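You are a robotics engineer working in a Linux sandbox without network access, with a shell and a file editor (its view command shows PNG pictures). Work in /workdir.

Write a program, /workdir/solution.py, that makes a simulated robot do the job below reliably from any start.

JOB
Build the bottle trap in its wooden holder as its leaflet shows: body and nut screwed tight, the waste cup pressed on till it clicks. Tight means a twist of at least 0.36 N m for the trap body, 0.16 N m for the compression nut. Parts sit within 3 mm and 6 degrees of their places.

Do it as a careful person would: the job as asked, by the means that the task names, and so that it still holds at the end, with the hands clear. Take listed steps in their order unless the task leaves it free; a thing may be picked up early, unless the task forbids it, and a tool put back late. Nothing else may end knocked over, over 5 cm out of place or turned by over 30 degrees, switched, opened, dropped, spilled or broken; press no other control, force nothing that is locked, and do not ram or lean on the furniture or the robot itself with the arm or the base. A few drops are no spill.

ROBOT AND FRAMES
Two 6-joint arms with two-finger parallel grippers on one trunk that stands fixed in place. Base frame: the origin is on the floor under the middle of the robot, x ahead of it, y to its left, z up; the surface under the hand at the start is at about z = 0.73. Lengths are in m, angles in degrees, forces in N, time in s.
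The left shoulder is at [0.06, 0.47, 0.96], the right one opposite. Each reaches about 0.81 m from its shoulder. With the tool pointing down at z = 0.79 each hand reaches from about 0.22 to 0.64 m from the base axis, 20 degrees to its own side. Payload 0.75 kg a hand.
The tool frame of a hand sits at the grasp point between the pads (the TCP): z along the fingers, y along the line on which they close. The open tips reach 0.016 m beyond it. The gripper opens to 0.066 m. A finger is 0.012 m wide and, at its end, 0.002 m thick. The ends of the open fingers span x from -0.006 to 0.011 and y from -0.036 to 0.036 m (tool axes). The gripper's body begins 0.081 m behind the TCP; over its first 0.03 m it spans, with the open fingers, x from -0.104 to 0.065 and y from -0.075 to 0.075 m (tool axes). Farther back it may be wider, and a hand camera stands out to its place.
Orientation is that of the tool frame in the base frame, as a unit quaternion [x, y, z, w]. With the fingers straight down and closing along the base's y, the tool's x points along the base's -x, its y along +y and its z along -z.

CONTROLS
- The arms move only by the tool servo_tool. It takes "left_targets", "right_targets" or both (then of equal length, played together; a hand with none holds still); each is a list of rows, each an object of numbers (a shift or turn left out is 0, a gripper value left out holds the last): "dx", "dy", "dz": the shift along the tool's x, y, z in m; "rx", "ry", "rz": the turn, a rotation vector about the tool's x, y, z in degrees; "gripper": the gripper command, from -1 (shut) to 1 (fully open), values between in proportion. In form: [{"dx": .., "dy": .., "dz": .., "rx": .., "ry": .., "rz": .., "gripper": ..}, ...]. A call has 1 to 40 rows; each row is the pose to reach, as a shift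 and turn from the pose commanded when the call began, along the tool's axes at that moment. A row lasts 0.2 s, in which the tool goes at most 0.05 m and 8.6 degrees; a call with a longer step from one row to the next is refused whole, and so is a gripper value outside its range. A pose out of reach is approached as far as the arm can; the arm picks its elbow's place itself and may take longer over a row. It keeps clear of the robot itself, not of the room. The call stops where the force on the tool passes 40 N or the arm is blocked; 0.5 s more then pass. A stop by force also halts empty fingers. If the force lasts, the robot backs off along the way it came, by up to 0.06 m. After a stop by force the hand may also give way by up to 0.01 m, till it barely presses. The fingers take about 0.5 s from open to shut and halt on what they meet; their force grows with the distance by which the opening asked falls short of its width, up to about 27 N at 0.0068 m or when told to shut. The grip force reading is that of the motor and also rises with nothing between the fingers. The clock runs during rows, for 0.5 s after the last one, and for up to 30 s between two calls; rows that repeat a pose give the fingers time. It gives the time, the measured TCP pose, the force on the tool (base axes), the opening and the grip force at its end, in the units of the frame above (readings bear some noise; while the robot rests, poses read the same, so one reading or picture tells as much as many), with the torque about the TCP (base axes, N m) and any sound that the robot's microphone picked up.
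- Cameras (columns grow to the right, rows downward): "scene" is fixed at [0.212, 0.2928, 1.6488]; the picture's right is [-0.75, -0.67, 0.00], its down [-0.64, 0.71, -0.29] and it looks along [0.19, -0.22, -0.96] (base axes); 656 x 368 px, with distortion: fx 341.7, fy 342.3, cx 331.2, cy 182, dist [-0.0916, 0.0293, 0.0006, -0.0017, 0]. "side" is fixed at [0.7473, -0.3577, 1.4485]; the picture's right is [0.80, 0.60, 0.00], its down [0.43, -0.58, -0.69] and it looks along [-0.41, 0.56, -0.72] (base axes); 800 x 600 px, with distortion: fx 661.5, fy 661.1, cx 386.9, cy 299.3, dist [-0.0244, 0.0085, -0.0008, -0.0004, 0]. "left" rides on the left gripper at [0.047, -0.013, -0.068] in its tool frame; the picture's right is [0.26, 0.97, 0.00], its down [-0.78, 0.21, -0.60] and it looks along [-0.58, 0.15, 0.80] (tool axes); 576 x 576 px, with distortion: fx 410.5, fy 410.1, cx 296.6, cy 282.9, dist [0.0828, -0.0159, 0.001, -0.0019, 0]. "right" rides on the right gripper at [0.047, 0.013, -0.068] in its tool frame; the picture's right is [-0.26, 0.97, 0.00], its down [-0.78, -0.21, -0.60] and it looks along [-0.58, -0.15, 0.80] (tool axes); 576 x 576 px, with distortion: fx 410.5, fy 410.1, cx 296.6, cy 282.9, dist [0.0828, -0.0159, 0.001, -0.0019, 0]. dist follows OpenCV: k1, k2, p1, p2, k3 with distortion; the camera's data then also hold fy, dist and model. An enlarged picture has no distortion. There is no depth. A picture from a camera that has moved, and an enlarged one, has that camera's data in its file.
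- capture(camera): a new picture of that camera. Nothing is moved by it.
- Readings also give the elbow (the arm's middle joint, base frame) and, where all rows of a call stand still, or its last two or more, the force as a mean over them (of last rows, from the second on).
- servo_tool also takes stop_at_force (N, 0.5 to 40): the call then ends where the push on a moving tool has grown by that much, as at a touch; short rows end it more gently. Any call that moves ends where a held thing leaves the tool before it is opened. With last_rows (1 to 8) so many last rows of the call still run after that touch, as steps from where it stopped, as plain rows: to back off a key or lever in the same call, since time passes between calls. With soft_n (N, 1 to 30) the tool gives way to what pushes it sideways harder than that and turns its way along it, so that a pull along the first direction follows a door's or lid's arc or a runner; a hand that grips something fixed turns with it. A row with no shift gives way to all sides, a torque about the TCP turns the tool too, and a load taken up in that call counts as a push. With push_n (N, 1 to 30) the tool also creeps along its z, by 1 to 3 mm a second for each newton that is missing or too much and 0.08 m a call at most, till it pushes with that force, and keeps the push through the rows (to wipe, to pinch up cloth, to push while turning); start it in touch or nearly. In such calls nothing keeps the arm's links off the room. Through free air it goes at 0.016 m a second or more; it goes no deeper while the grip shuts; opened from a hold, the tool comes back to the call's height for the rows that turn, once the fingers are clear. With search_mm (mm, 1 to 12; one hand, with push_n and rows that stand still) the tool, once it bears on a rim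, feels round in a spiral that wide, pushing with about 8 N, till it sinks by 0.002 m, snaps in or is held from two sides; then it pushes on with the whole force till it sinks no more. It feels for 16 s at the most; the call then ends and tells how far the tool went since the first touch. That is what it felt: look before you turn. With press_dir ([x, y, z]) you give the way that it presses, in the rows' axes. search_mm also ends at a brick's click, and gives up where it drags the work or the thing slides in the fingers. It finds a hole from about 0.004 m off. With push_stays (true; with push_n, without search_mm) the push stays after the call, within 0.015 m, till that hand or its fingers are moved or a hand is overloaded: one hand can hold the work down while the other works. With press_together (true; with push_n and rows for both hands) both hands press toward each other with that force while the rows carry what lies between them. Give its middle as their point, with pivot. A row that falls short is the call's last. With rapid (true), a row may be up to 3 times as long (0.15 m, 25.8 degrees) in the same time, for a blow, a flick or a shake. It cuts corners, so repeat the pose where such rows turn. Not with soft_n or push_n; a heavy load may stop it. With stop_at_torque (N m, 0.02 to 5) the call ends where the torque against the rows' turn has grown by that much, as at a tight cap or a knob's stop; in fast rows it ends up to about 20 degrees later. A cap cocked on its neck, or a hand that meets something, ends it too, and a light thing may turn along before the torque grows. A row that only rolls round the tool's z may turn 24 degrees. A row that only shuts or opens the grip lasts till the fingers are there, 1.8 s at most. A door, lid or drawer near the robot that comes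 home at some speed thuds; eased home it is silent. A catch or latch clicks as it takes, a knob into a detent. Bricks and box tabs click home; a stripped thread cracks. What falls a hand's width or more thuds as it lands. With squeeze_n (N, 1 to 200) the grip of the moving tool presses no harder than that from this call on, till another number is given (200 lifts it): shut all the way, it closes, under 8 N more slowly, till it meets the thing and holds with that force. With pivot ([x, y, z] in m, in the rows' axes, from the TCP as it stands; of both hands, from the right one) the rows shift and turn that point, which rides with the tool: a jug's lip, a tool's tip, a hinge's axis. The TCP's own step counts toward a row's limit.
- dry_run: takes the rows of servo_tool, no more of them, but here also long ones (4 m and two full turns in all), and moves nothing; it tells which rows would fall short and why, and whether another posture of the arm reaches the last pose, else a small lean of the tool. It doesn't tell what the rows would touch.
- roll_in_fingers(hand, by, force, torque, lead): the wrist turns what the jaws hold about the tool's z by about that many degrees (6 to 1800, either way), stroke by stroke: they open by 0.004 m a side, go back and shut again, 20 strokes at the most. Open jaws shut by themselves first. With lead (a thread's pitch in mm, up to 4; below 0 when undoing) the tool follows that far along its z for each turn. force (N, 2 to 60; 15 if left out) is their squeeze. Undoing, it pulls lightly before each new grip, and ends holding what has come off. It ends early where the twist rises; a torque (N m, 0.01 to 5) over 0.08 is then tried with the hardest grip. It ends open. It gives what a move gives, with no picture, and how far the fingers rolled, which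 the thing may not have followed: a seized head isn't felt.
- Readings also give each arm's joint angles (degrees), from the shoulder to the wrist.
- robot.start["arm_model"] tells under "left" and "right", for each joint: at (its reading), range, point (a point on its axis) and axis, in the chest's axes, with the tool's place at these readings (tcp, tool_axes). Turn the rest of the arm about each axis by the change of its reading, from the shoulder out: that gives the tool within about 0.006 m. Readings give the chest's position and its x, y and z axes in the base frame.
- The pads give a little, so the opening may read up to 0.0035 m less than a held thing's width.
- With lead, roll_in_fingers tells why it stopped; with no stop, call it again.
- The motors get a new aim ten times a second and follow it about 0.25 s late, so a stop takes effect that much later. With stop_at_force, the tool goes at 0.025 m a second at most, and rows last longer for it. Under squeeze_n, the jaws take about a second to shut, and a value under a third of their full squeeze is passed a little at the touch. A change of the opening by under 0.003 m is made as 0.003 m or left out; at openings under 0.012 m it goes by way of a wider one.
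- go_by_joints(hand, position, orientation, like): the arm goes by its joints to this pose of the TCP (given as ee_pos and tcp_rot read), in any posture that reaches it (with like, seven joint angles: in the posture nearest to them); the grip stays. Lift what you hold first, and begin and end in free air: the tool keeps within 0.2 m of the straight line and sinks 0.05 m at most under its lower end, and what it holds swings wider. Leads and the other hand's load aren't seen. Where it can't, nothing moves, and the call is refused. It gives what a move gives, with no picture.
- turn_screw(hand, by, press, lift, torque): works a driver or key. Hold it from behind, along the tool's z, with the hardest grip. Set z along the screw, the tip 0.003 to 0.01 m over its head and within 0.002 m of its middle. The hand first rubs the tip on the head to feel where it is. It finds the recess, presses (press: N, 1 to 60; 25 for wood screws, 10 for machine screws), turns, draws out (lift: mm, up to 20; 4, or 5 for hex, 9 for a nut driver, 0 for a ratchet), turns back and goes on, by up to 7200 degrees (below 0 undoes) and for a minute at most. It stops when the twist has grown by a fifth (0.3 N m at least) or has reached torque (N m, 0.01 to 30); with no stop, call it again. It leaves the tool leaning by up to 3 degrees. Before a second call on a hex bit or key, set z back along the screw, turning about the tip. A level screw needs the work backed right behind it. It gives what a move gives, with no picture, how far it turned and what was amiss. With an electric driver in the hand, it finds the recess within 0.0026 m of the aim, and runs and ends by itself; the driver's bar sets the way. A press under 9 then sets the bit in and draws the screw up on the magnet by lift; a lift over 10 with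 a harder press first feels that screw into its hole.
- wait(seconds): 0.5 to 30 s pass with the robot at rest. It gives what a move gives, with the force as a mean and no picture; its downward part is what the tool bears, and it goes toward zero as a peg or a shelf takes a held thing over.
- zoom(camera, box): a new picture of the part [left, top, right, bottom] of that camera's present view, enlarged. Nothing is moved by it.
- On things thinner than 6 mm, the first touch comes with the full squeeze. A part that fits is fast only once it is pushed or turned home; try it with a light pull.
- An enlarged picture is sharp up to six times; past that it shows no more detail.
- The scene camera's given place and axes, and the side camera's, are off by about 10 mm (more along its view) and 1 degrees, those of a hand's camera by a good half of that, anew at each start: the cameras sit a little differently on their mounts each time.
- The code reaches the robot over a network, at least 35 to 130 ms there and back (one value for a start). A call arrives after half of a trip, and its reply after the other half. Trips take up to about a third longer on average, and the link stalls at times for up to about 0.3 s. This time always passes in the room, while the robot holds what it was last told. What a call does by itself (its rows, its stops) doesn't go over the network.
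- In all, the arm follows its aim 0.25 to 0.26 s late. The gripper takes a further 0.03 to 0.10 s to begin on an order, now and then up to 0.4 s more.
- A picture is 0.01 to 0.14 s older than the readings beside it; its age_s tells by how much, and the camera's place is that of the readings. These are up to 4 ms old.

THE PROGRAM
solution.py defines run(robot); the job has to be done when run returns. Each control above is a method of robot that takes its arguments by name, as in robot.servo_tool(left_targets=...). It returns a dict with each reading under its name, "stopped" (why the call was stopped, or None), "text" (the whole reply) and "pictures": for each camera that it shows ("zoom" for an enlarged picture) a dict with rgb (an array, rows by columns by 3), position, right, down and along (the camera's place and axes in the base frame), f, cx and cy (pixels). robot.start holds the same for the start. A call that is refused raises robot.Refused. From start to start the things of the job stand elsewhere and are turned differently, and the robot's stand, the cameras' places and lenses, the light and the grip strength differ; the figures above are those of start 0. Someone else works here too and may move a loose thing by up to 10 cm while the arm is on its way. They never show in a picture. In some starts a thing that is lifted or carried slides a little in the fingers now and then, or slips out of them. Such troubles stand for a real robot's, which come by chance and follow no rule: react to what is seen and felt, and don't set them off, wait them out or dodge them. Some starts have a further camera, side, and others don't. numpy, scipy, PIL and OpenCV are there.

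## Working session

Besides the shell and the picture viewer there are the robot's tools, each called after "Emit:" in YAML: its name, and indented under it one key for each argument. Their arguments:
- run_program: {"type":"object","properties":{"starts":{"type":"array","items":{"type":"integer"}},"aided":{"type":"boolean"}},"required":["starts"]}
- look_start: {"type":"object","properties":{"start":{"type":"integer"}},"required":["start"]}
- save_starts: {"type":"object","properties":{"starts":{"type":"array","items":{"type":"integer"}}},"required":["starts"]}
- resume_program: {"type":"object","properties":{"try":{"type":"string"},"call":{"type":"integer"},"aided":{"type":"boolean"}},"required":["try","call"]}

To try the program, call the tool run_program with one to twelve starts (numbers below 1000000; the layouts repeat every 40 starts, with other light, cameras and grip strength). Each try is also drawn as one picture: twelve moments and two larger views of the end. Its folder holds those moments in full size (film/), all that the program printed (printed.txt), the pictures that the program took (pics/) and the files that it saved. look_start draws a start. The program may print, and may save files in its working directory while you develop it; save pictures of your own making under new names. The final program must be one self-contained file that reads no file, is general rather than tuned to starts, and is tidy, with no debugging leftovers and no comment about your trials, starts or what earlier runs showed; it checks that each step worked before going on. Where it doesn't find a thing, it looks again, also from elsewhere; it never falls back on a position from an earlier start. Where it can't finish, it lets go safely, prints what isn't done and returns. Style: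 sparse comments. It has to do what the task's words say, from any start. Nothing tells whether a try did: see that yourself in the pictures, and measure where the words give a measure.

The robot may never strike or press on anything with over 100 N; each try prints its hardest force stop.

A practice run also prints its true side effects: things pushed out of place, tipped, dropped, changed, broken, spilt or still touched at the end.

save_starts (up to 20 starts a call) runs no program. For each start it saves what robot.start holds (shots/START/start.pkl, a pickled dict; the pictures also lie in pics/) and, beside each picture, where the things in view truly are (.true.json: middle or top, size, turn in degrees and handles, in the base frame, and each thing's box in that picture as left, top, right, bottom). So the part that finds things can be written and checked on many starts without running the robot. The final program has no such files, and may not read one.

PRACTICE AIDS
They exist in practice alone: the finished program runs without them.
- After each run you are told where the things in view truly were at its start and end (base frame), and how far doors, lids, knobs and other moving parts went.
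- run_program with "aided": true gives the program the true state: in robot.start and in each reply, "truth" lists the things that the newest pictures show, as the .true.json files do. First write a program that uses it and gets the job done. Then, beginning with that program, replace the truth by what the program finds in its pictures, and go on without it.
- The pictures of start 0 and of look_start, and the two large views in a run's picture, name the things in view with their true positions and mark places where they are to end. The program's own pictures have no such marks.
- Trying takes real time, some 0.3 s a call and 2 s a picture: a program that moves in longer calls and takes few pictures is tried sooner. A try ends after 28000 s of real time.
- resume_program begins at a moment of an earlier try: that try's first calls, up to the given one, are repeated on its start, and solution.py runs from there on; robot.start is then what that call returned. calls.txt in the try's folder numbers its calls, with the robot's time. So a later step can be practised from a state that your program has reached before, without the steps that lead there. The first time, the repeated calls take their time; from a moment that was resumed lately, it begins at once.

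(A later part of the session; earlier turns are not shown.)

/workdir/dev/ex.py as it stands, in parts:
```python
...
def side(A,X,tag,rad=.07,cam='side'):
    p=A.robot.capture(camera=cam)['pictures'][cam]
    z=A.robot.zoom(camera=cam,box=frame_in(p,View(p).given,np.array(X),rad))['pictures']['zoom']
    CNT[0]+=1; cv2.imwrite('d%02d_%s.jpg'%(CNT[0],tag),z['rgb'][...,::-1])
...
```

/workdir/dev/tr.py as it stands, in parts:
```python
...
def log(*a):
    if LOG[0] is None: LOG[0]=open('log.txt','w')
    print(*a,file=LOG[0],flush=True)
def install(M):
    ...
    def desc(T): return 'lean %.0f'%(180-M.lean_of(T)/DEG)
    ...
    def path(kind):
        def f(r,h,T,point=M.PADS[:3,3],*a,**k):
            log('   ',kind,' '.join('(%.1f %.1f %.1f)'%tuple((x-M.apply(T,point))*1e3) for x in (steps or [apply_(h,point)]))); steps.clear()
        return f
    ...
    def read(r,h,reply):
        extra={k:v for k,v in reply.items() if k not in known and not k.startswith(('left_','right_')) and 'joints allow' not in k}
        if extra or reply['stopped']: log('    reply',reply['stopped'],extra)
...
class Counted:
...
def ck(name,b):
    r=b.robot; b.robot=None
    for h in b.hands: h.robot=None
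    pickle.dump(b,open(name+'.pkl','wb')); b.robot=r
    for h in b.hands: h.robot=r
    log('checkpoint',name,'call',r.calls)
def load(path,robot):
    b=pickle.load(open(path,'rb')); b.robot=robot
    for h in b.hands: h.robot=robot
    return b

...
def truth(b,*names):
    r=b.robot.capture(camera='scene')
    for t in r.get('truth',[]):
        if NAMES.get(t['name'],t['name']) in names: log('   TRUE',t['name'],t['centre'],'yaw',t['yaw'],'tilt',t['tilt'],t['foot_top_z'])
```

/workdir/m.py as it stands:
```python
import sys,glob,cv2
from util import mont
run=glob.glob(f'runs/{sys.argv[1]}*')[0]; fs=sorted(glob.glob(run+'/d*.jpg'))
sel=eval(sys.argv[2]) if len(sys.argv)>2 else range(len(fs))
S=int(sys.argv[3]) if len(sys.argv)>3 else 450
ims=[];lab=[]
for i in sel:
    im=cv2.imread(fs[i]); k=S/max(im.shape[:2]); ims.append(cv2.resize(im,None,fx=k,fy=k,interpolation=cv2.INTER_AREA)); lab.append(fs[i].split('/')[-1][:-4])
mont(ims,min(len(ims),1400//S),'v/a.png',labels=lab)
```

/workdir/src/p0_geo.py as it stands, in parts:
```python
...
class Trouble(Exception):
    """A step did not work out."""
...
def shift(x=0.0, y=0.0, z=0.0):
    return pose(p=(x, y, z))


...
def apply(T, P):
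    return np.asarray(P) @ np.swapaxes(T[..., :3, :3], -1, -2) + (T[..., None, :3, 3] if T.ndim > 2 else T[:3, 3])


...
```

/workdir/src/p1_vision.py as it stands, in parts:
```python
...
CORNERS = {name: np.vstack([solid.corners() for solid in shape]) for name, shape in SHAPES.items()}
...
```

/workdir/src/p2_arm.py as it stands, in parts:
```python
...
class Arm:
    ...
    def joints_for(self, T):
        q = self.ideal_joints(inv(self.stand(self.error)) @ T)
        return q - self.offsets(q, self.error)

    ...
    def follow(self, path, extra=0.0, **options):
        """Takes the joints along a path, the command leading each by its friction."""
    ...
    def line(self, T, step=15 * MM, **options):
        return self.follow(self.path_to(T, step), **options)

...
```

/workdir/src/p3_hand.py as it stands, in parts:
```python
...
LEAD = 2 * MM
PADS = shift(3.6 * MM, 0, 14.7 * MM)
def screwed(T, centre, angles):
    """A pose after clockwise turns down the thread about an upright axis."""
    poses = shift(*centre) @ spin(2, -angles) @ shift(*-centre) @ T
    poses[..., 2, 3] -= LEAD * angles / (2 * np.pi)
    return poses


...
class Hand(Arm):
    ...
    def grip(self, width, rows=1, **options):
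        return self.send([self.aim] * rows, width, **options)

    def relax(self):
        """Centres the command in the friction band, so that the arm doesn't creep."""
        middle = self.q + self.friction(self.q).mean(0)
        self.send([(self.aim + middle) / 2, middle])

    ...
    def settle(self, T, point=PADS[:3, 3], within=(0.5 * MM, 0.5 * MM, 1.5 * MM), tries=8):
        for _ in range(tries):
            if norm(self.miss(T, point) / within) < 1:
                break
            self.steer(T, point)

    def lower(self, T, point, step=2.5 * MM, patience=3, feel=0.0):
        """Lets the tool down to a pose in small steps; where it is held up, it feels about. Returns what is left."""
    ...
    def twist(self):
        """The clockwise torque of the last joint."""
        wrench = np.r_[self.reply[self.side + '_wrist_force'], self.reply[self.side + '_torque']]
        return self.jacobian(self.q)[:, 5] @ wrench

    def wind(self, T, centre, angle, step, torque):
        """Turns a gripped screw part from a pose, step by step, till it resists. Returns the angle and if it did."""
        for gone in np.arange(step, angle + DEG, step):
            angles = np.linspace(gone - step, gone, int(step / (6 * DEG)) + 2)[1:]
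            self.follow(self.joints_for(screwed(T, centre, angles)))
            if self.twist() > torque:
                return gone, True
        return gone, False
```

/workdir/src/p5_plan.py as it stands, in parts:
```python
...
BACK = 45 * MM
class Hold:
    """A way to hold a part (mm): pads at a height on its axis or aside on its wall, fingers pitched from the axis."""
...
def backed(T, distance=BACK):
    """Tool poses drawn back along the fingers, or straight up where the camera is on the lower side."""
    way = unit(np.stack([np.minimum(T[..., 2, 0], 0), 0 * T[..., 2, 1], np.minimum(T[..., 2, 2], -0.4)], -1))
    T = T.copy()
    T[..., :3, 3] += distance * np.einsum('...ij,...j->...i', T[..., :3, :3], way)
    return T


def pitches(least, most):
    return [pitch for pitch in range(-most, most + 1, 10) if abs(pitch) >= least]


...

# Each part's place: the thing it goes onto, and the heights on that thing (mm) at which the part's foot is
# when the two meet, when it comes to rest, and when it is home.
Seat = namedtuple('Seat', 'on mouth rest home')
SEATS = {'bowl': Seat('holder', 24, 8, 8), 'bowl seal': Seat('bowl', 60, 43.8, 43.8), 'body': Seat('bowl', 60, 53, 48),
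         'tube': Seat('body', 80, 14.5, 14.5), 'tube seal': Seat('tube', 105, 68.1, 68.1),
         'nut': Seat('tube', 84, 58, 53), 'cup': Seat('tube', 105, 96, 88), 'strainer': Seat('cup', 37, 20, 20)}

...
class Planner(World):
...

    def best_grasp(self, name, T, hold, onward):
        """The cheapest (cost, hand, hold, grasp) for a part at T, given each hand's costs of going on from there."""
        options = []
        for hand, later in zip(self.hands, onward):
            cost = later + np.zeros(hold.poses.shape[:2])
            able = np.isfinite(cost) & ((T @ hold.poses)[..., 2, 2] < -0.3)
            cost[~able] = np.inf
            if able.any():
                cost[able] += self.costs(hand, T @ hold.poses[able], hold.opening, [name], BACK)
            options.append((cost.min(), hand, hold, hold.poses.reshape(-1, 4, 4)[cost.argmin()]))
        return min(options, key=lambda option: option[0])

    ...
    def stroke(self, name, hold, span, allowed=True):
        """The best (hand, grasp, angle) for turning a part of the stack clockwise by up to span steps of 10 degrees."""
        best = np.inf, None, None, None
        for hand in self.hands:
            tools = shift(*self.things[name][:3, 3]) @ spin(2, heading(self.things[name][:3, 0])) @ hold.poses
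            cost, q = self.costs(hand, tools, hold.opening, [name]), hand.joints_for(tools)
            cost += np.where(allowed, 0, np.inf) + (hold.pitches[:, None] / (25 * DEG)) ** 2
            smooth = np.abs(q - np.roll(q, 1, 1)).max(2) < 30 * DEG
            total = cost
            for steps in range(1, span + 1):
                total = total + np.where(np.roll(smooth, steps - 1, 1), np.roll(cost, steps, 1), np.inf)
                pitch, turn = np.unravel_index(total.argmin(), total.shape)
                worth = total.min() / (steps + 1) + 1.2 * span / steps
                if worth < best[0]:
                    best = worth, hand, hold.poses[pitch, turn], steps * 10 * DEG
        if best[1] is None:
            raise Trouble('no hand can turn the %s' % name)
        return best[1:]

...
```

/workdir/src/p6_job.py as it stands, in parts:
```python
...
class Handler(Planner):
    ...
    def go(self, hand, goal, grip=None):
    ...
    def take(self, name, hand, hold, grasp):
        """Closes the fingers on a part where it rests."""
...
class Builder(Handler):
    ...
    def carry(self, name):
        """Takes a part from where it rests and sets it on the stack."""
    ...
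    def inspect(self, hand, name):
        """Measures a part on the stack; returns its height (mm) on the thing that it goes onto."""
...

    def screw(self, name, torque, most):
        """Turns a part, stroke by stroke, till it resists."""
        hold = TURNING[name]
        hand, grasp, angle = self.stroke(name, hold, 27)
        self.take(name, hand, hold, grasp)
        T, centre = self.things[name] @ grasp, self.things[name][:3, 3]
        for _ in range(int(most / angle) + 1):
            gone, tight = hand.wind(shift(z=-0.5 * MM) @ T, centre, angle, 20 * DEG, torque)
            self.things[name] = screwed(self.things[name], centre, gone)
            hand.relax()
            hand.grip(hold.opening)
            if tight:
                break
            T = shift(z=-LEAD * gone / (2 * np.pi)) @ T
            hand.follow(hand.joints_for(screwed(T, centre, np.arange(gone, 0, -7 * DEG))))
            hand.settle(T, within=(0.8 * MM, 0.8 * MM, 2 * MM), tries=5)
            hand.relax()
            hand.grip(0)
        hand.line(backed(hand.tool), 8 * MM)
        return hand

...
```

```bash
cd /workdir; python - <<'E'
s=open('src/p5_plan.py').read()
s=s.replace('''            cost += np.where(allowed, 0, np.inf) + (hold.pitches[:, None] / (25 * DEG)) ** 2
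''','''            cost += (hold.pitches[:, None] / (25 * DEG)) ** 2
''').replace("            total = cost\n","            total = np.where(allowed, cost, np.inf)\n")
s=s.replace('''# Each part's place:''','''NECK, BARREL, KNURL = Hold(73.5, 41.8, pitches(0, 30)), Hold(48, 58, pitches(0, 30)), Hold(13, 53.4, pitches(0, 30))
STRADDLES = {'bowl seal': Hold(63, 52, pitches(0, 30)), 'tube seal': Hold(108, 35.5, pitches(0, 30))}
POKE = Hold(42, 0, pitches(0, 20))

# Each part's place:''')
open('src/p5_plan.py','w').write(s)
s=open('src/p6_job.py').read()
s=s[:s.index("    def screw(")]+'''    def screw(self, name, hold, travel, step, torque, allowed=True):
        """Turns a part clockwise, stroke by stroke, till it resists. Returns the hand and the last torque."""
        hand, grasp, angle = self.stroke(name, hold, min(27, round(travel / (10 * DEG))), allowed)
        self.take(name, hand, hold, grasp)
        T, centre = self.things[name] @ grasp, self.things[name][:3, 3]
        while True:
            gone, reached = hand.wind(shift(z=-0.5 * MM) @ T, centre, angle, step, torque)
            self.things[name], travel = screwed(self.things[name], centre, gone), travel - gone
            hand.relax()
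            hand.grip(hold.opening)
            if reached > torque or travel < 25 * DEG:
                break
            T = shift(z=-LEAD * gone / (2 * np.pi)) @ T
            hand.follow(hand.joints_for(screwed(T, centre, np.r_[np.arange(gone, 0, -7 * DEG), 0])))
            hand.settle(T, within=(0.8 * MM, 0.8 * MM, 2 * MM), tries=5)
            hand.relax()
            hand.grip(0)
        hand.line(backed(hand.tool), 8 * MM)
        return hand, reached

    def reach_onto(self, name, hold, but=()):
        """Sets the fingertips just over a part of the stack."""
        T = shift(*self.things[name][:3, 3])
        cost, hand, _, grasp = self.best_grasp(name, T, hold, [(hold.pitches[:, None] / (20 * DEG)) ** 2] * 2, but)
        if cost == np.inf:
            raise Trouble('no hand reaches the %s' % name)
        T = shift(*apply(self.things[name] @ grasp, PADS[:3, 3]) - apply(T @ grasp, PADS[:3, 3])) @ T @ grasp
        self.go(hand, hand.joints_for(shift(z=25 * MM) @ T), hold.width)
        hand.line(shift(z=4 * MM) @ T, 6 * MM)
        hand.settle(shift(z=3 * MM) @ T, within=(0.6 * MM, 0.6 * MM, 3 * MM))
        return hand, T

    def slide_down(self, name):
        """Pushes a seal down its neck with a fingertip on either side."""
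        seat = SEATS[name]
        hand, T = self.reach_onto(seat.on, STRADDLES[name], [name])
        depth = (seat.mouth - seat.home) * MM + 1.7 * MM - CORNERS[name][:, 2].max()
        if hand.lower(shift(z=-5 * MM) @ T, PADS[:3, 3], patience=6, feel=0.8 * MM) < 2 * MM:
            hand.lower(shift(z=2 * MM - depth) @ T, PADS[:3, 3], 5 * MM)
        hand.relax()
        hand.grip(hand.width + 6 * MM)
        hand.line(shift(z=25 * MM) @ T, 8 * MM)
        return hand
'''
open('src/p6_job.py','w').write(s)
s=open('src/p5_plan.py').read()
s=s.replace("def best_grasp(self, name, T, hold, onward):","def best_grasp(self, name, T, hold, onward, but=()):").replace("hold.opening, [name], BACK)\n            options.append((cost.min()","hold.opening, [name, *but], BACK)\n            options.append((cost.min()")
open('src/p5_plan.py','w').write(s)
s=open('src/p3_hand.py').read()
s=s.replace('''Returns the angle and if it did."""''','''Returns the angle and torque."""''').replace('''            if self.twist() > torque:
                return gone, True
        return gone, False
''','''            reached = self.twist()
            if reached > torque:
                break
        return gone, reached
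''').replace('''        for gone in np.arange(step, angle + DEG, step):
            angles = np.linspace(gone - step, gone, int(step / (6 * DEG)) + 2)[1:]
''','''        stops = np.linspace(0, angle, round(angle / step) + 1)
        for last, gone in zip(stops, stops[1:]):
            angles = np.linspace(last, gone, int(step / (6 * DEG)) + 2)[1:]
''')
open('src/p3_hand.py','w').write(s)
E
cat > solution.py <<'E'
import sys; sys.path[:0]=['/workdir/dev','/workdir/src']
import tr, p6_job as M
from p6_job import *
def run(robot):
    tr.install(M); r=tr.Counted(robot); r.calls=245
    b=tr.load('/workdir/runs/037_start1/body.pkl',r); b.fixed.remove('body')
    tr.truth(b,'body','bowl','bowl seal')
    hand,t=b.screw('body',NECK,1100*DEG,20*DEG,0.25)
    tr.truth(b,'body','bowl','bowl seal')
    b.inspect(hand,'body')
    hand,t=b.screw('body',BARREL,30*DEG,2.5*DEG,0.58,np.abs(BARREL.poses[...,0,1])<0.4)
    b.inspect(hand,'body'); b.fixed.append('body')
    tr.truth(b,'body','bowl','bowl seal'); tr.ck('body',b)
    hand=b.carry('tube'); b.inspect(hand,'tube'); b.fixed.append('tube'); tr.truth(b,'tube'); tr.ck('tube',b)
    hand=b.carry('tube seal'); b.inspect(hand,'tube seal'); hand=b.slide_down('tube seal'); b.inspect(hand,'tube seal');b.fixed.append('tube seal'); tr.truth(b,'tube','tube seal'); tr.ck('tube seal',b)
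    hand=b.carry('nut'); b.inspect(hand,'nut'); tr.truth(b,'tube','nut'); tr.ck('nut',b)
E
```

```text
(no output)
```

Emit:
resume_program:
  try: "037_start1"
  call: 245
  aided: true

```text
start 1: the program crashed; ended at 412 s after 1 calls; force stops 0; side effects: none; picture: runs/043_start1/film.png
truly, at the start (base frame, m): trap bowl middle [0.607, -0.085, 0.76], turned -13.0 degrees; bowl seal middle [0.347, -0.005, 0.746], turned -80.0 degrees; inlet tube middle [0.395, -0.231, 0.782], turned 7.0 degrees; tube seal middle [0.361, -0.084, 0.747], turned -80.0 degrees; basket strainer middle [0.367, 0.097, 0.744], turned 102.0 degrees; trap body middle [0.595, 0.13, 0.756], turned 166.0 degrees; compression nut middle [0.478, 0.092, 0.742], turned 161.0 degrees; waste cup middle [0.582, -0.261, 0.749], turned 91.0 degrees; seal rest middle [0.353, -0.04, 0.737], turned 10.0 degrees; tube stand middle [0.575, -0.185, 0.747], turned -90.0 degrees; soap tank middle [0.36, 0.26, 0.753], turned -90.0 degrees; drip dish middle [0.445, 0.26, 0.738], turned -90.0 degrees
truly, at the end (base frame, m): trap bowl middle [0.485, -0.06, 0.768], turned -30.0 degrees; bowl seal middle [0.485, -0.059, 0.784], turned -38.0 degrees; inlet tube middle [0.395, -0.231, 0.782], turned 7.0 degrees; tube seal middle [0.361, -0.084, 0.747], turned -80.0 degrees; basket strainer middle [0.367, 0.097, 0.744], turned 102.0 degrees; trap body middle [0.487, -0.048, 0.831], turned 81.0 degrees; compression nut middle [0.478, 0.092, 0.742], turned 161.0 degrees; waste cup middle [0.582, -0.261, 0.749], turned 91.0 degrees; seal rest middle [0.353, -0.04, 0.737], turned 10.0 degrees; tube stand middle [0.575, -0.185, 0.747], turned -90.0 degrees; plate divider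 middle [0.425, -0.63, 0.778], turned -90.0 degrees; drip dish middle [0.445, 0.26, 0.738], turned -90.0 degrees; soap tank middle [0.36, 0.26, 0.753], turned -90.0 degrees; bristle head middle [0.54, 0.26, 0.749], turned -90.0 degrees; trap leaflet middle [0.809, -0.07, 0.863], turned -86.0 degrees; plate divider middle [0.465, -0.63, 0.778], turned -90.0 degrees
Traceback (most recent call last):
  File "solution.py", line 8, in run
    hand,t=b.screw('body',NECK,1100*DEG,20*DEG,0.25)
           ~~~~~~~^^^^^^^^^^^^^^^^^^^^^^^^^^^^^^^^^^
  File "/workdir/src/p6_job.py", line 228, in screw
    hand, grasp, angle = self.stroke(name, hold, min(27, round(travel / (10 * DEG))), allowed)
                         ~~~~~~~~~~~^^^^^^^^^^^^^^^^^^^^^^^^^^^^^^^^^^^^^^^^^^^^^^^^^^^^^^^^^^
  File "/workdir/dev/tr.py", line 26, in g
    if after: after(r,s,*a,**k)
              ~~~~~^^^^^^^^^^^^
  File "/workdir/dev/tr.py", line 49, in <lambda>
    wrap(B,'stroke',after=lambda r,s,n,*a,**k:log('  stroke',n,r[0].side,len(r[1])*10-10,desc(r[1][0]),r[0].joints_for(r[1][0])/DEG))
                                                                                         ~~~~^^^^^^^^^
  File "/workdir/dev/tr.py", line 44, in desc
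    def desc(T): return 'lean %.0f'%(180-M.lean_of(T)/DEG)
                                         ~~~~~~~~~^^^
  File "/workdir/src/p0_geo.py", line 78, in lean_of
    return np.arccos(np.clip(T[..., 2, 2], -1, 1))
                             ~^^^^^^^^^^^
IndexError: too many indices for array: array is 1-dimensional, but 2 were indexed
```

```bash
cd /workdir; cut -c1-260 runs/043*/log.txt
```

```text
   TRUE trap bowl [0.485, -0.06, 0.768] yaw -30.0 tilt 0 [0.738, 0.798]
   TRUE bowl seal [0.485, -0.059, 0.784] yaw -38.0 tilt 0 [0.782, 0.786]
   TRUE trap body [0.487, -0.048, 0.831] yaw 81.0 tilt 0 [0.791, 0.871]
```

```bash
cd /workdir; python - <<'E'
s=open('dev/tr.py').read()
s=s.replace("log('  stroke',n,r[0].side,len(r[1])*10-10,desc(r[1][0]),r[0].joints_for(r[1][0])/DEG))","log('  stroke',n,r[0].side,'%.0f'%(r[2]/DEG)))")
open('dev/tr.py','w').write(s)
E
```

```text
(no output)
```

Emit:
resume_program:
  try: "037_start1"
  call: 245
  aided: true

```text
start 1: the program ran to its end; ended at 913 s after 348 calls; force stops 0; side effects: none; picture: runs/044_start1/film.png
truly, at the start (base frame, m): trap bowl middle [0.607, -0.085, 0.76], turned -13.0 degrees; bowl seal middle [0.347, -0.005, 0.746], turned -80.0 degrees; inlet tube middle [0.395, -0.231, 0.782], turned 7.0 degrees; tube seal middle [0.361, -0.084, 0.747], turned -80.0 degrees; basket strainer middle [0.367, 0.097, 0.744], turned 102.0 degrees; trap body middle [0.595, 0.13, 0.756], turned 166.0 degrees; compression nut middle [0.478, 0.092, 0.742], turned 161.0 degrees; waste cup middle [0.582, -0.261, 0.749], turned 91.0 degrees; seal rest middle [0.353, -0.04, 0.737], turned 10.0 degrees; tube stand middle [0.575, -0.185, 0.747], turned -90.0 degrees; soap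 tank middle [0.36, 0.26, 0.753], turned -90.0 degrees; drip dish middle [0.445, 0.26, 0.738], turned -90.0 degrees
truly, at the end (base frame, m): trap bowl middle [0.485, -0.059, 0.768], turned -32.0 degrees; bowl seal middle [0.484, -0.059, 0.784], turned -40.0 degrees; inlet tube middle [0.485, -0.059, 0.853], turned -38.0 degrees; tube seal middle [0.485, -0.059, 0.872], turned -38.0 degrees; basket strainer middle [0.367, 0.097, 0.744], turned 102.0 degrees; trap body middle [0.481, -0.07, 0.826], turned -111.0 degrees; compression nut middle [0.485, -0.059, 0.872], turned 86.0 degrees; waste cup middle [0.582, -0.261, 0.749], turned 91.0 degrees; seal rest middle [0.353, -0.039, 0.737], turned 10.0 degrees; tube stand middle [0.575, -0.185, 0.747], turned -90.0 degrees; drip dish middle [0.445, 0.26, 0.738], turned -90.0 degrees; soap tank middle [0.36, 0.26, 0.753], turned -90.0 degrees; bristle head middle [0.54, 0.26, 0.749], turned -90.0 degrees; plate divider middle [0.425, -0.63, 0.778], turned -90.0 degrees; trap leaflet middle [0.809, -0.07, 0.863], turned -86.0 degrees; tank cap middle [0.615, 0.26, 0.739], turned -90.0 degrees
```

```bash
cd /workdir; cut -c1-260 runs/044*/log.txt
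```

```text
   TRUE trap bowl [0.485, -0.06, 0.768] yaw -30.0 tilt 0 [0.738, 0.798]
   TRUE bowl seal [0.485, -0.059, 0.784] yaw -38.0 tilt 0 [0.782, 0.786]
   TRUE trap body [0.487, -0.048, 0.831] yaw 81.0 tilt 0 [0.791, 0.871]
  stroke body right 150
take body right w 42 lean 20 [-37.4  55.2  38.  -19.7  85.4  84.9] t=412 c=246
  see spot body d [ 0.4 -0.6  0.6 -0.9  0.3  0.1] at [508.2 -74.7 791.2] lean 0.5 0.63 336 #1
  see spot body d [-0.5  0.1  0.3  0.1  0.4  0.1] at [508.  -75.2 791.5] lean 0.7 0.59 486 #2
    settle (0.3 -0.3 1.3)
    settle (-0.2 -0.1 0.8)
    grip 0.0 -> 39.9 32N
    wind 150.0 torques -0.04 0.02 -0.02 -0.00 -0.07 0.05 0.02 0.08 w 39.9 F [-17.3 -20.7   0. ]
    grip 53.8 -> 54.1 0N
    settle (-0.3 -0.3 0.6)
    grip 0.0 -> 40.3 33N
    wind 150.0 torques 0.03 0.03 -0.04 -0.00 -0.02 0.02 0.01 0.12 w 39.9 F [-16.6 -20.2   0.6]
    grip 53.8 -> 54.1 0N
    settle (-0.3 -0.7 0.7) (-0.2 -0.7 0.7)
    grip 0.0 -> 40.3 33N
    wind 150.0 torques 0.02 0.06 0.02 0.02 0.01 0.10 0.14 0.14 w 40.3 F [-14.  -18.8   0.1]
    grip 53.8 -> 54.1 0N
    settle (0.2 -0.6 0.1)
    grip 0.0 -> 40.3 33N
    wind 150.0 torques -0.02 -0.00 -0.00 -0.01 0.08 0.03 -0.02 0.10 w 40.3 F [-16.5 -20.7  -0.2]
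    grip 53.8 -> 54.1 0N
    settle (-0.5 0.0 0.3)
    grip 0.0 -> 40.3 33N
    wind 150.0 torques 0.01 0.02 -0.02 0.06 0.07 0.09 0.11 0.15 w 40.3 F [-16.2 -20.3   0.4]
    grip 53.8 -> 54.1 0N
    settle (0.2 -0.4 0.3)
    grip 0.0 -> 40.3 33N
    wind 150.0 torques 0.10 0.07 0.07 0.06 0.03 0.07 0.13 0.13 w 40.3 F [-10.4 -13.3   1.5]
    grip 53.8 -> 54.1 0N
    settle (0.1 -0.7 0.9)
    grip 0.0 -> 40.3 33N
    wind 18.75 torques 0.61 w 40.3 F [20.8 16.6 -0.7]
    grip 53.8 -> 53.5 0N
   TRUE trap bowl [0.485, -0.06, 0.768] yaw -34.0 tilt 0 [0.738, 0.798]
   TRUE bowl seal [0.484, -0.06, 0.784] yaw -41.0 tilt 0 [0.782, 0.786]
   TRUE trap body [0.481, -0.071, 0.826] yaw -112.0 tilt 0 [0.786, 0.866]
  see inspect body d [ 0.  -0.1  0.2  0.4 -1.2  0.7] at [507.8 -75.1 786.5] lean 0.5 0.53 715 #3
  inspect body 47.79933420835414 t=610 c=348
  stroke body right 30
take body right w 58 lean 9 [-43.3  50.   51.6  -2.7  69.8  20.5] t=610 c=348
  see spot body d [ 0.2  0.4 -0.7  0.1 -0.4  2.1] at [508.  -75.5 785.9] lean 0.9 0.65 365 #4
  see spot body d [ 0.  -0.1  0.7 -0.   0.2 -0.2] at [507.9 -75.4 786.5] lean 0.8 0.58 415 #5
    settle (0.2 0.5 0.6)
    settle (-0.4 -0.4 -0.0)
    grip 0.0 -> 56.8 32N
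    wind 10.0 torques 0.42 0.33 0.42 0.64 w 56.4 F [1.5 0.4 5.3]
    grip 66.0 -> 66.0 0N
  see inspect body d [ 0.3 -0.4 -0.4 -0.2 -0.1 -0.4] at [507.4 -75.4 786.1] lean 0.9 0.52 682 #6
  inspect body 47.37388452391378 t=639 c=370
   TRUE trap bowl [0.485, -0.06, 0.768] yaw -34.0 tilt 0 [0.738, 0.798]
   TRUE bowl seal [0.484, -0.06, 0.784] yaw -41.0 tilt 0 [0.782, 0.786]
   TRUE trap body [0.481, -0.07, 0.826] yaw -113.0 tilt 0 [0.786, 0.866]
checkpoint body call 371
survey missing set() t=646 c=380
take tube right w 32 lean 20 [-27.1  18.8 112.7 -26.3  42.8  82.5] t=646 c=380
  see spot tube d [-0.5  1.7 -0.   0.3  0.1  0. ] at [ 417.9 -245.7  730. ] lean 0.1 0.72 212 #7
  see spot tube d [ 0.1 -0.2  0.2  0.  -0.1  0. ] at [ 418.  -245.9  730.3] lean 0.2 0.72 349 #8
    settle (1.4 0.1 1.2) (-0.2 -0.3 -0.4)
    settle (-0.7 -0.7 0.6) (0.7 0.9 0.9) (-0.7 -0.3 -1.1) (0.0 -0.1 0.1)
    grip 0.0 -> 30.7 33N
  see check_load tube d [ 0.1 -0.5  0.4 -0.1  0.4 -0. ] at [ 417.1 -247.1  774.9] lean 0.5 0.75 243 #9
   load w 30.7 [ 35.3   0.7 103.2] yaw 0.5
insert tube t=673 c=399
  see check_load tube d [ 0.1 -0.1  0.1  0.2 -0.1 -0. ] at [506.8 -76.3 887.3] lean 0.2 0.76 243 #10
   load w 30.7 [ 35.3   0.6 103. ] yaw -45.9
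    settle (-0.2 -1.0 -1.4) (0.4 0.5 -0.5) (0.4 -0.9 2.1) (-0.5 -0.9 -1.4) (-0.0 0.4 -0.1)
    lower (0.3 -0.4 5.7) (-0.0 -1.2 2.4) (-0.1 -0.1 -0.3)
    lower (-0.5 0.2 51.1) (0.3 -0.1 47.2) (-0.6 -0.2 43.0) (-0.4 0.0 36.2) (0.0 -0.0 31.9) (0.8 -0.3 26.9) (-0.4 -0.6 21.5) (0.5 -0.9 16.2) (0.0 -0.7 11.5) (0.2 -0.2 6.3) (-0.3 -0.2 1.5) (-0.3 0.0 -2.7)
    lower (0.3 0.7 1.4) (0.9 1.8 1.2) (1.5 2.1 1.2) (1.4 2.0 1.1)
    grip 44.0 -> 43.6 0N
  see inspect tube d [ 0.5 -1.7 -0.7 -0.7 -0.1  0. ] at [508.1 -74.8 800.9] lean 0.2 0.45 245 #11
  inspect tube 14.841590373194768 t=716 c=433
   TRUE inlet tube [0.485, -0.06, 0.853] yaw -39.0 tilt 0 [0.801, 0.906]
checkpoint tube call 434
survey missing set() t=723 c=443
take tube seal right w 4 lean 20 [-60.7  41.   89.9  27.4  42.5 -79.5] t=723 c=443
  see spot tube seal d [0.2 0.3 1.3 0.2 0.2 0. ] at [383.5 -99.9 745.4] lean 0.2 0.89 450 #12
  see spot tube seal d [-0.1  0.2 -0.2  0.1  0.1 -0. ] at [383.5 -99.7 745.2] lean 0.3 0.82 374 #13
    settle (0.8 0.7 1.5) (-0.3 -0.2 -0.2)
    settle (-0.6 -1.3 -0.0) (-0.5 -0.4 0.3)
    grip 0.0 -> 3.0 33N
  see check_load tube seal d [-1.   0.   0.7 -1.9  1.3 -0. ] at [382.6 -99.7 791.9] lean 2.5 0.81 233 #14
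   load w 3.0 [  6.2 -18.3  18.4] yaw -0.1
insert tube seal t=747 c=460
  see check_load tube seal d [ 0.  -0.   0.1 -0.4  0.1  0. ] at [509.6 -76.1 934.6] lean 0.6 0.76 232 #15
   load w 3.0 [  6.2 -18.3  18.3] yaw 43.6
    settle (-0.4 -0.9 0.4) (1.1 1.1 1.2) (1.1 0.0 0.9) (0.9 -0.0 0.7) (0.8 0.0 0.6) (0.7 0.2 0.4) (-0.2 -0.1 0.1)
    lower (-1.2 -0.8 1.5) (-1.1 -0.5 -0.3)
  see check_load tube seal d [-0.1  0.   0.1 -0.   0.3 -0. ] at [507.2 -75.8 918. ] lean 0.6 0.77 232 #16
   load w 3.0 [  6.2 -18.3  18.2] yaw 44.2
    settle (0.4 -0.8 -0.4) (0.4 -0.5 -0.5) (0.3 -0.4 -0.6) (-0.3 -0.4 0.6) (-0.7 -1.0 -2.0) (-0.5 0.6 -0.1) (0.5 -0.2 -0.7) (-0.2 -0.6 -0.0)
    lower (0.1 0.5 4.2) (-0.8 -0.2 0.2) (0.3 -0.3 0.5) (-0.8 0.4 -1.7)
  see check_load tube seal d [ 0.  -0.   0.  -0.4  0.1  0. ] at [508.2 -73.5 921.6] lean 0.2 0.72 232 #17
   load w 3.0 [  6.2 -18.3  18.2] yaw 43.7
    settle (0.2 -0.2 -1.2)
    lower (0.0 -0.3 1.0) (0.3 -0.7 -0.0)
    grip 16.1 -> 16.2 0N
  see inspect tube seal d [ -0.5   1.2 -36.9   0.5   0.1 -90.1] at [507.6 -75.  869.5] lean 0.3 0.80 259 #18
  see inspect tube d [-0.4  1.5  0.7  0.6 -0.1 -0. ] at [508.9 -73.5 801.7] lean 0.4 0.72 236 #19
  inspect tube seal 67.83534728504625 t=800 c=503
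    settle (-0.5 -0.6 0.8) (-0.5 -0.8 0.3) (-1.0 -1.2 -3.9) (0.9 -1.1 -0.7) (0.2 1.1 0.8) (-0.4 -0.1 0.3)
    lower (-0.4 -1.1 5.6) (-0.5 0.8 3.7) (-0.3 0.2 0.7) (-0.2 0.1 1.5) (0.6 -0.7 -1.7)
    lower (0.8 0.4 20.1) (0.3 -0.3 16.3) (-1.7 0.6 10.4) (0.2 0.0 6.3) (-0.3 1.1 2.6) (-0.2 0.3 0.3) (0.6 -0.6 -0.1)
    grip 42.0 -> 41.9 0N
  see inspect tube seal d [ 0.5  0.3  0.1 -0.2 -0.1  0. ] at [508.2 -75.2 869.6] lean 0.1 0.81 266 #20
  see inspect tube d [ 0.8 -1.6  0.2 -0.1  0.1  0. ] at [508.3 -75.2 801.9] lean 0.3 0.70 282 #21
  inspect tube seal 67.7591277610412 t=832 c=530
   TRUE inlet tube [0.485, -0.06, 0.853] yaw -38.0 tilt 0 [0.801, 0.906]
   TRUE tube seal [0.485, -0.06, 0.872] yaw -39.0 tilt 0 [0.869, 0.875]
checkpoint tube seal call 531
survey missing set() t=839 c=540
take nut left w 53 lean 30 [ 52.1  54.1  67.3 -31.6  57.5  99.2] t=839 c=540
  see spot nut d [ 0.6  0.5 -0.1  0.7 -1.   0. ] at [500.4  77.9 730. ] lean 1.3 0.69 427 #22
  see spot nut d [-0.1 -0.2  0.2 -0.7  0.7  0. ] at [500.2  77.6 730.2] lean 0.3 0.55 531 #23
    settle (0.4 -1.1 2.0) (-0.8 1.5 -1.9) (-0.5 -0.4 1.7)
    settle (0.5 -0.5 0.6) (-0.2 0.6 -1.2) (-0.5 0.6 -1.0) (0.9 -1.6 3.7) (-0.4 -0.6 -1.3)
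    grip 0.0 -> 51.5 33N
  see check_load nut d [ 0.  -0.4  0.2 -0.   0.1 -0. ] at [500.3  77.1 775.9] lean 0.3 0.52 513 #24
   load w 51.5 [ 8.7 -0.2 25. ] yaw 0.3
insert nut t=869 c=561
  see check_load nut d [ 0.1  0.  -0.5 -0.5  0.3  0. ] at [508.1 -74.  907.3] lean 0.9 0.55 512 #25
   load w 51.5 [ 8.9 -0.2 25.5] yaw -76.0
    settle (-0.9 -0.1 0.5) (-0.6 0.2 -1.3) (1.4 -1.1 5.1) (-0.5 -0.3 -1.5) (0.2 1.4 -1.8) (1.0 -0.8 3.6) (-2.0 1.8 -5.3) (0.1 -1.0 -1.8)
    lower (0.4 -0.7 7.6) (0.5 0.3 5.7) (0.6 0.4 5.8) (-0.2 -1.0 6.6) (-0.1 -0.3 1.8) (-0.3 0.3 -2.2)
    lower (0.8 0.2 10.4) (-0.3 0.8 3.7) (0.5 0.5 -0.7)
    lower (0.5 -0.5 3.6) (-0.2 -0.0 1.9) (0.4 -0.4 -0.3)
    grip 65.4 -> 65.3 0N
  see inspect nut d [-1.5 -0.7  0.6  0.1  0.6 29.7] at [507.4 -74.6 860.1] lean 0.5 0.77 347 #26
  see inspect tube d [ 1.   0.1 -0.8 -0.1 -1.2  0. ] at [509.  -75.9 801. ] lean 1.2 0.73 182 #27
  inspect nut 59.10021667417553 t=912 c=592
   TRUE inlet tube [0.485, -0.059, 0.853] yaw -38.0 tilt 0 [0.801, 0.906]
   TRUE compression nut [0.485, -0.059, 0.872] yaw 86.0 tilt 0 [0.86, 0.884]
checkpoint nut call 593
```

```bash
cd /workdir; tail -1 runs/044_start1/calls.txt; cat > solution.py <<'E'
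import sys; sys.path[:0]=['/workdir/dev','/workdir/src']
import tr, p6_job as M
from p6_job import *
def run(robot):
    tr.install(M); r=tr.Counted(robot); r.calls=593
    b=tr.load('/workdir/runs/044_start1/nut.pkl',r)
    hand,t=b.screw('nut',KNURL,1300*DEG,8*DEG,0.27)
    tr.truth(b,'body','nut','tube','tube seal')
    b.inspect(hand,'nut'); b.fixed.append('nut'); tr.ck('nut',b)
    hand,t=b.screw('nut',KNURL,40*DEG,2.5*DEG,0.9)
    tr.truth(b,'body','nut','tube','tube seal')
E
```

```text
593 913.3 s capture
```

Emit:
resume_program:
  try: "044_start1"
  call: 593
  aided: true

```text
start 1: the program ran to its end; ended at 1235 s after 217 calls; force stops 0; side effects: none; picture: runs/045_start1/film.png
truly, at the start (base frame, m): trap bowl middle [0.607, -0.085, 0.76], turned -13.0 degrees; bowl seal middle [0.347, -0.005, 0.746], turned -80.0 degrees; inlet tube middle [0.395, -0.231, 0.782], turned 7.0 degrees; tube seal middle [0.361, -0.084, 0.747], turned -80.0 degrees; basket strainer middle [0.367, 0.097, 0.744], turned 102.0 degrees; trap body middle [0.595, 0.13, 0.756], turned 166.0 degrees; compression nut middle [0.478, 0.092, 0.742], turned 161.0 degrees; waste cup middle [0.582, -0.261, 0.749], turned 91.0 degrees; seal rest middle [0.353, -0.04, 0.737], turned 10.0 degrees; tube stand middle [0.575, -0.185, 0.747], turned -90.0 degrees; soap tank middle [0.36, 0.26, 0.753], turned -90.0 degrees; drip dish middle [0.445, 0.26, 0.738], turned -90.0 degrees
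truly, at the end (base frame, m): trap bowl middle [0.485, -0.06, 0.768], turned -34.0 degrees; bowl seal middle [0.484, -0.06, 0.784], turned -42.0 degrees; inlet tube middle [0.485, -0.06, 0.853], turned -44.0 degrees; tube seal middle [0.485, -0.06, 0.872], turned -44.0 degrees; basket strainer middle [0.367, 0.097, 0.744], turned 102.0 degrees; trap body middle [0.48, -0.07, 0.826], turned -117.0 degrees; compression nut middle [0.485, -0.06, 0.867], turned -101.0 degrees; waste cup middle [0.582, -0.261, 0.749], turned 91.0 degrees; seal rest middle [0.353, -0.039, 0.737], turned 10.0 degrees; tube stand middle [0.575, -0.185, 0.747], turned -90.0 degrees; trap leaflet middle [0.809, -0.07, 0.863], turned -86.0 degrees; bristle head middle [0.54, 0.26, 0.749], turned -90.0 degrees; drip dish middle [0.445, 0.26, 0.738], turned -90.0 degrees; soap tank middle [0.36, 0.26, 0.753], turned -90.0 degrees; tank cap middle [0.615, 0.26, 0.739], turned -90.0 degrees; green tea towel middle [0.451, 0.609, 0.754], its own corners [[0.445, 0.627, 0.733], [0.538, 0.499, 0.745], [0.37, 0.535, 0.733], [0.41, 0.743, 0.733]], 23% lying open
```

```bash
cd /workdir; cut -c1-260 runs/045*/log.txt | grep -v "grip\|settle"
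```

```text
  stroke nut right 140
take nut right w 53 lean 21 [-37.5  51.4  43.6 -19.6  81.1  79.3] t=912 c=593
  see spot nut d [ 0.1  0.3  0.3 -0.6 -0.9 -0. ] at [507.7 -74.5 860.4] lean 0.6 0.70 313 #1
  see spot nut d [ 0.2  0.1  0.3  0.1  0.1 -0. ] at [507.9 -74.6 860.8] lean 0.5 0.63 350 #2
    wind 140.0 torques 0.06 0.02 0.04 0.01 -0.02 0.04 -0.01 -0.00 0.04 0.06 0.04 0.06 0.04 0.10 0.08 0.11 0.08 0.15 w 52.8 F [-16.4 -21.   -0.5]
    wind 140.0 torques 0.05 0.07 0.07 0.03 0.00 -0.03 -0.03 0.02 0.00 0.03 0.00 -0.03 0.01 0.05 0.08 0.08 0.07 0.09 w 51.5 F [-14.8 -20.9   0.2]
    wind 140.0 torques 0.00 -0.02 -0.03 0.02 0.03 -0.02 0.03 0.01 0.01 0.05 0.11 0.08 0.09 0.10 0.12 0.16 0.15 0.17 w 52.1 F [-14.8 -19.    1.1]
    wind 140.0 torques 0.04 -0.00 0.03 -0.04 0.04 -0.00 0.04 0.06 0.07 0.05 0.04 0.09 0.01 0.08 0.10 0.05 0.17 0.08 w 52.8 F [-14.9 -20.7   0.2]
    wind 140.0 torques 0.06 0.02 0.04 0.02 0.01 0.04 0.02 0.01 0.05 0.00 0.01 0.05 0.07 0.05 0.02 0.04 0.02 0.01 w 51.5 F [-14.7 -19.9   0.8]
    wind 140.0 torques 0.04 0.03 0.02 0.02 -0.02 0.02 -0.04 0.00 -0.01 0.00 0.01 0.07 0.08 0.10 0.06 0.10 0.12 0.09 w 52.5 F [-16.1 -20.6  -0.3]
    wind 62.222222222222214 torques 0.01 -0.00 0.03 -0.01 0.06 0.17 0.22 0.28 w 52.8 F [16.  13.6  0.6]
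   TRUE inlet tube [0.485, -0.06, 0.853] yaw -40.0 tilt 0 [0.801, 0.906]
   TRUE tube seal [0.485, -0.06, 0.872] yaw -40.0 tilt 0 [0.869, 0.875]
   TRUE trap body [0.481, -0.07, 0.826] yaw -113.0 tilt 0 [0.786, 0.866]
   TRUE compression nut [0.485, -0.06, 0.867] yaw -94.0 tilt 0 [0.855, 0.879]
  see inspect nut d [-0.6  0.4 -0.1  0.9  0.6 -0. ] at [508.  -75.3 855.7] lean 0.6 0.74 331 #3
  see inspect tube d [-1.6  1.6  0.4  0.6  1.4 -0. ] at [509.  -73.6 801.4] lean 0.9 0.72 194 #4
  inspect nut 54.30015933045706 t=1192 c=778
checkpoint nut call 778
  stroke nut right 40
take nut right w 53 lean 9 [-43.3  48.4  48.2  -2.4  74.9  19.2] t=1192 c=778
  see spot nut d [ 0.3  0.  -0.6  0.6 -0.5  0. ] at [507.8 -75.1 855. ] lean 1.2 0.67 372 #5
  see spot nut d [ 0.4 -0.2  0.6 -0.2 -0.2 -0. ] at [507.7 -74.6 855.6] lean 1.1 0.60 353 #6
    wind 32.5 torques 0.25 0.37 0.62 0.68 0.55 0.55 0.36 0.33 0.14 0.38 0.56 0.79 0.95 w 51.2 F [-10.5 -12.7   0.2]
   TRUE inlet tube [0.485, -0.06, 0.853] yaw -44.0 tilt 0 [0.801, 0.906]
   TRUE tube seal [0.485, -0.06, 0.872] yaw -44.0 tilt 0 [0.869, 0.875]
   TRUE trap body [0.48, -0.07, 0.826] yaw -117.0 tilt 0 [0.786, 0.866]
   TRUE compression nut [0.485, -0.06, 0.867] yaw -101.0 tilt 0 [0.855, 0.879]
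```

```bash
cd /workdir; sed -i "s/'nut': Seat('tube', 84, 58, 53)/'nut': Seat('tube', 84, 59, 54)/; s/'body': Seat('bowl', 60, 53, 48)/'body': Seat('bowl', 60, 53, 48)/; s/Seat('body', 80, 14.5, 14.5)/Seat('body', 80, 15, 15)/" src/p5_plan.py
cat > solution.py <<'E'
import sys; sys.path[:0]=['/workdir/dev','/workdir/src']
import tr, p6_job as M
from p6_job import *
def run(robot):
    tr.install(M); r=tr.Counted(robot); r.calls=778
    b=tr.load('/workdir/runs/045_start1/nut.pkl',r)
    hand,t=b.screw('nut',KNURL,30*DEG,2.5*DEG,0.38); b.inspect(hand,'nut')
    tr.truth(b,'nut'); tr.ck('nut',b)
    try:
        hand=b.carry('cup'); b.inspect(hand,'cup')
    except Trouble: pass
    tr.truth(b,'tube','cup'); tr.ck('cup',b)
E
```

```text
(no output)
```

Emit:
resume_program:
  try: "045_start1"
  call: 778
  aided: true

```text
start 1: the program ran to its end; ended at 1292 s after 82 calls; force stops 0; side effects: none; picture: runs/046_start1/film.png
truly, at the start (base frame, m): trap bowl middle [0.607, -0.085, 0.76], turned -13.0 degrees; bowl seal middle [0.347, -0.005, 0.746], turned -80.0 degrees; inlet tube middle [0.395, -0.231, 0.782], turned 7.0 degrees; tube seal middle [0.361, -0.084, 0.747], turned -80.0 degrees; basket strainer middle [0.367, 0.097, 0.744], turned 102.0 degrees; trap body middle [0.595, 0.13, 0.756], turned 166.0 degrees; compression nut middle [0.478, 0.092, 0.742], turned 161.0 degrees; waste cup middle [0.582, -0.261, 0.749], turned 91.0 degrees; seal rest middle [0.353, -0.04, 0.737], turned 10.0 degrees; tube stand middle [0.575, -0.185, 0.747], turned -90.0 degrees; soap tank middle [0.36, 0.26, 0.753], turned -90.0 degrees; drip dish middle [0.445, 0.26, 0.738], turned -90.0 degrees
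truly, at the end (base frame, m): trap bowl middle [0.485, -0.06, 0.768], turned -34.0 degrees; bowl seal middle [0.484, -0.06, 0.784], turned -41.0 degrees; inlet tube middle [0.486, -0.06, 0.853], turned -39.0 degrees; tube seal middle [0.485, -0.06, 0.872], turned -40.0 degrees; basket strainer middle [0.367, 0.097, 0.744], turned 102.0 degrees; trap body middle [0.481, -0.07, 0.826], turned -113.0 degrees; compression nut middle [0.485, -0.06, 0.867], turned -96.0 degrees; waste cup middle [0.486, -0.06, 0.913], turned 86.0 degrees; seal rest middle [0.353, -0.039, 0.737], turned 10.0 degrees; tube stand middle [0.575, -0.185, 0.747], turned -90.0 degrees; trap leaflet middle [0.809, -0.07, 0.863], turned -86.0 degrees; green tea towel middle [0.451, 0.609, 0.754], its own corners [[0.445, 0.627, 0.733], [0.538, 0.499, 0.745], [0.37, 0.535, 0.733], [0.41, 0.743, 0.733]], 23% lying open; drip dish middle [0.445, 0.26, 0.738], turned -90.0 degrees; soap tank middle [0.36, 0.26, 0.753], turned -90.0 degrees; bristle head middle [0.54, 0.26, 0.749], turned -90.0 degrees; tank cap middle [0.615, 0.26, 0.739], turned -90.0 degrees
```

```bash
cd /workdir; cut -c1-260 runs/046*/log.txt | grep -v "grip"; python m.py 046 "range(4,9)" 450
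```

```text
  stroke nut right 30
take nut right w 53 lean 9 [-43.3  48.4  48.2  -2.4  74.9  19.2] t=1192 c=778
  see spot nut d [ 0.4 -0.2 -0.3 -1.3 -1.2  0. ] at [507.9 -74.8 855.3] lean 1.2 0.67 376 #1
  see spot nut d [-0.  -0.1  0.3  1.7  0.7  0. ] at [508.  -74.8 855.6] lean 0.9 0.62 354 #2
    settle (-0.0 -1.5 0.4) (-0.1 -1.5 0.4) (-0.1 -1.3 0.6) (0.1 -0.7 0.8)
    settle (0.4 0.6 -0.5) (1.3 -0.3 1.9) (-0.1 -0.0 1.1) (-0.8 -1.2 -2.9) (-1.8 -0.5 -2.7)
    wind 5.0 torques 0.30 0.49 w 52.5 F [20.4 19.   0.1]
  see inspect nut d [-0.2  0.1 -0.4 -0.   0.3  0. ] at [508.  -75.  855.2] lean 0.9 0.74 326 #3
  see inspect tube d [ 0.3 -2.  -0.5 -1.3 -0.2  0. ] at [507.8 -75.1 800.9] lean 0.4 0.73 202 #4
  inspect nut 54.36971545812641 t=1228 c=806
   TRUE compression nut [0.485, -0.06, 0.867] yaw -96.0 tilt 0 [0.855, 0.879]
checkpoint nut call 807
survey missing set() t=1237 c=816
take cup right w 60 lean 20 [-18.4  44.9  78.7 -15.2  40.8  42.6] t=1237 c=816
  see spot cup d [-0.5  0.   1.1  0.2 -0.1 -0. ] at [ 604.8 -276.9  731.2] lean 0.2 0.86 428 #5
  see spot cup d [-0.2  0.6 -0.1  0.   0.1  0. ] at [ 604.6 -276.2  731.1] lean 0.1 0.80 670 #6
    settle (-0.5 -2.2 -0.2) (0.8 -1.2 0.5) (-3.1 -1.8 -2.6) (0.5 -0.3 -0.2)
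    settle (1.1 0.3 1.9) (0.4 -0.3 0.6)
  see check_load cup d [ 0.3 -0.3  0.3 -0.1 -0.  -0. ] at [ 603.6 -276.   775.1] lean 0.2 0.82 540 #7
   load w 58.7 [14.9 -0.1 46.2] yaw 0.3
insert cup t=1263 c=835
  see check_load cup d [-0.  -0.  -0.1 -0.   0.1  0. ] at [508.8 -77.3 926.6] lean 0.7 0.83 543 #8
   load w 58.7 [14.9 -0.1 46.2] yaw -5.8
    settle (0.2 -1.6 -0.4) (0.1 -1.6 -0.3) (-0.1 -1.7 -0.2) (0.2 -1.4 -0.2) (1.5 -0.9 -1.5) (0.5 -0.1 -1.4) (-1.3 0.8 0.3) (-0.4 -1.1 -1.8)
    lower (-0.0 0.4 5.4) (0.5 -0.7 1.8) (-0.5 -0.2 0.9) (-0.7 -0.4 -1.4)
    lower (-0.7 -0.4 -1.4)
    lower (-0.4 -0.6 0.2) (0.1 -0.3 -1.2)
  see inspect cup d [ 0.8  0.1 -1.5  0.   0.1 -0. ] at [509.3 -75.  894.2] lean 0.1 0.86 590 #9
  inspect cup 93.30808796386924 t=1292 c=859
   TRUE inlet tube [0.486, -0.06, 0.853] yaw -39.0 tilt 0 [0.801, 0.906]
   TRUE waste cup [0.486, -0.06, 0.913] yaw 86.0 tilt 0 [0.893, 0.932]
checkpoint cup call 860
```

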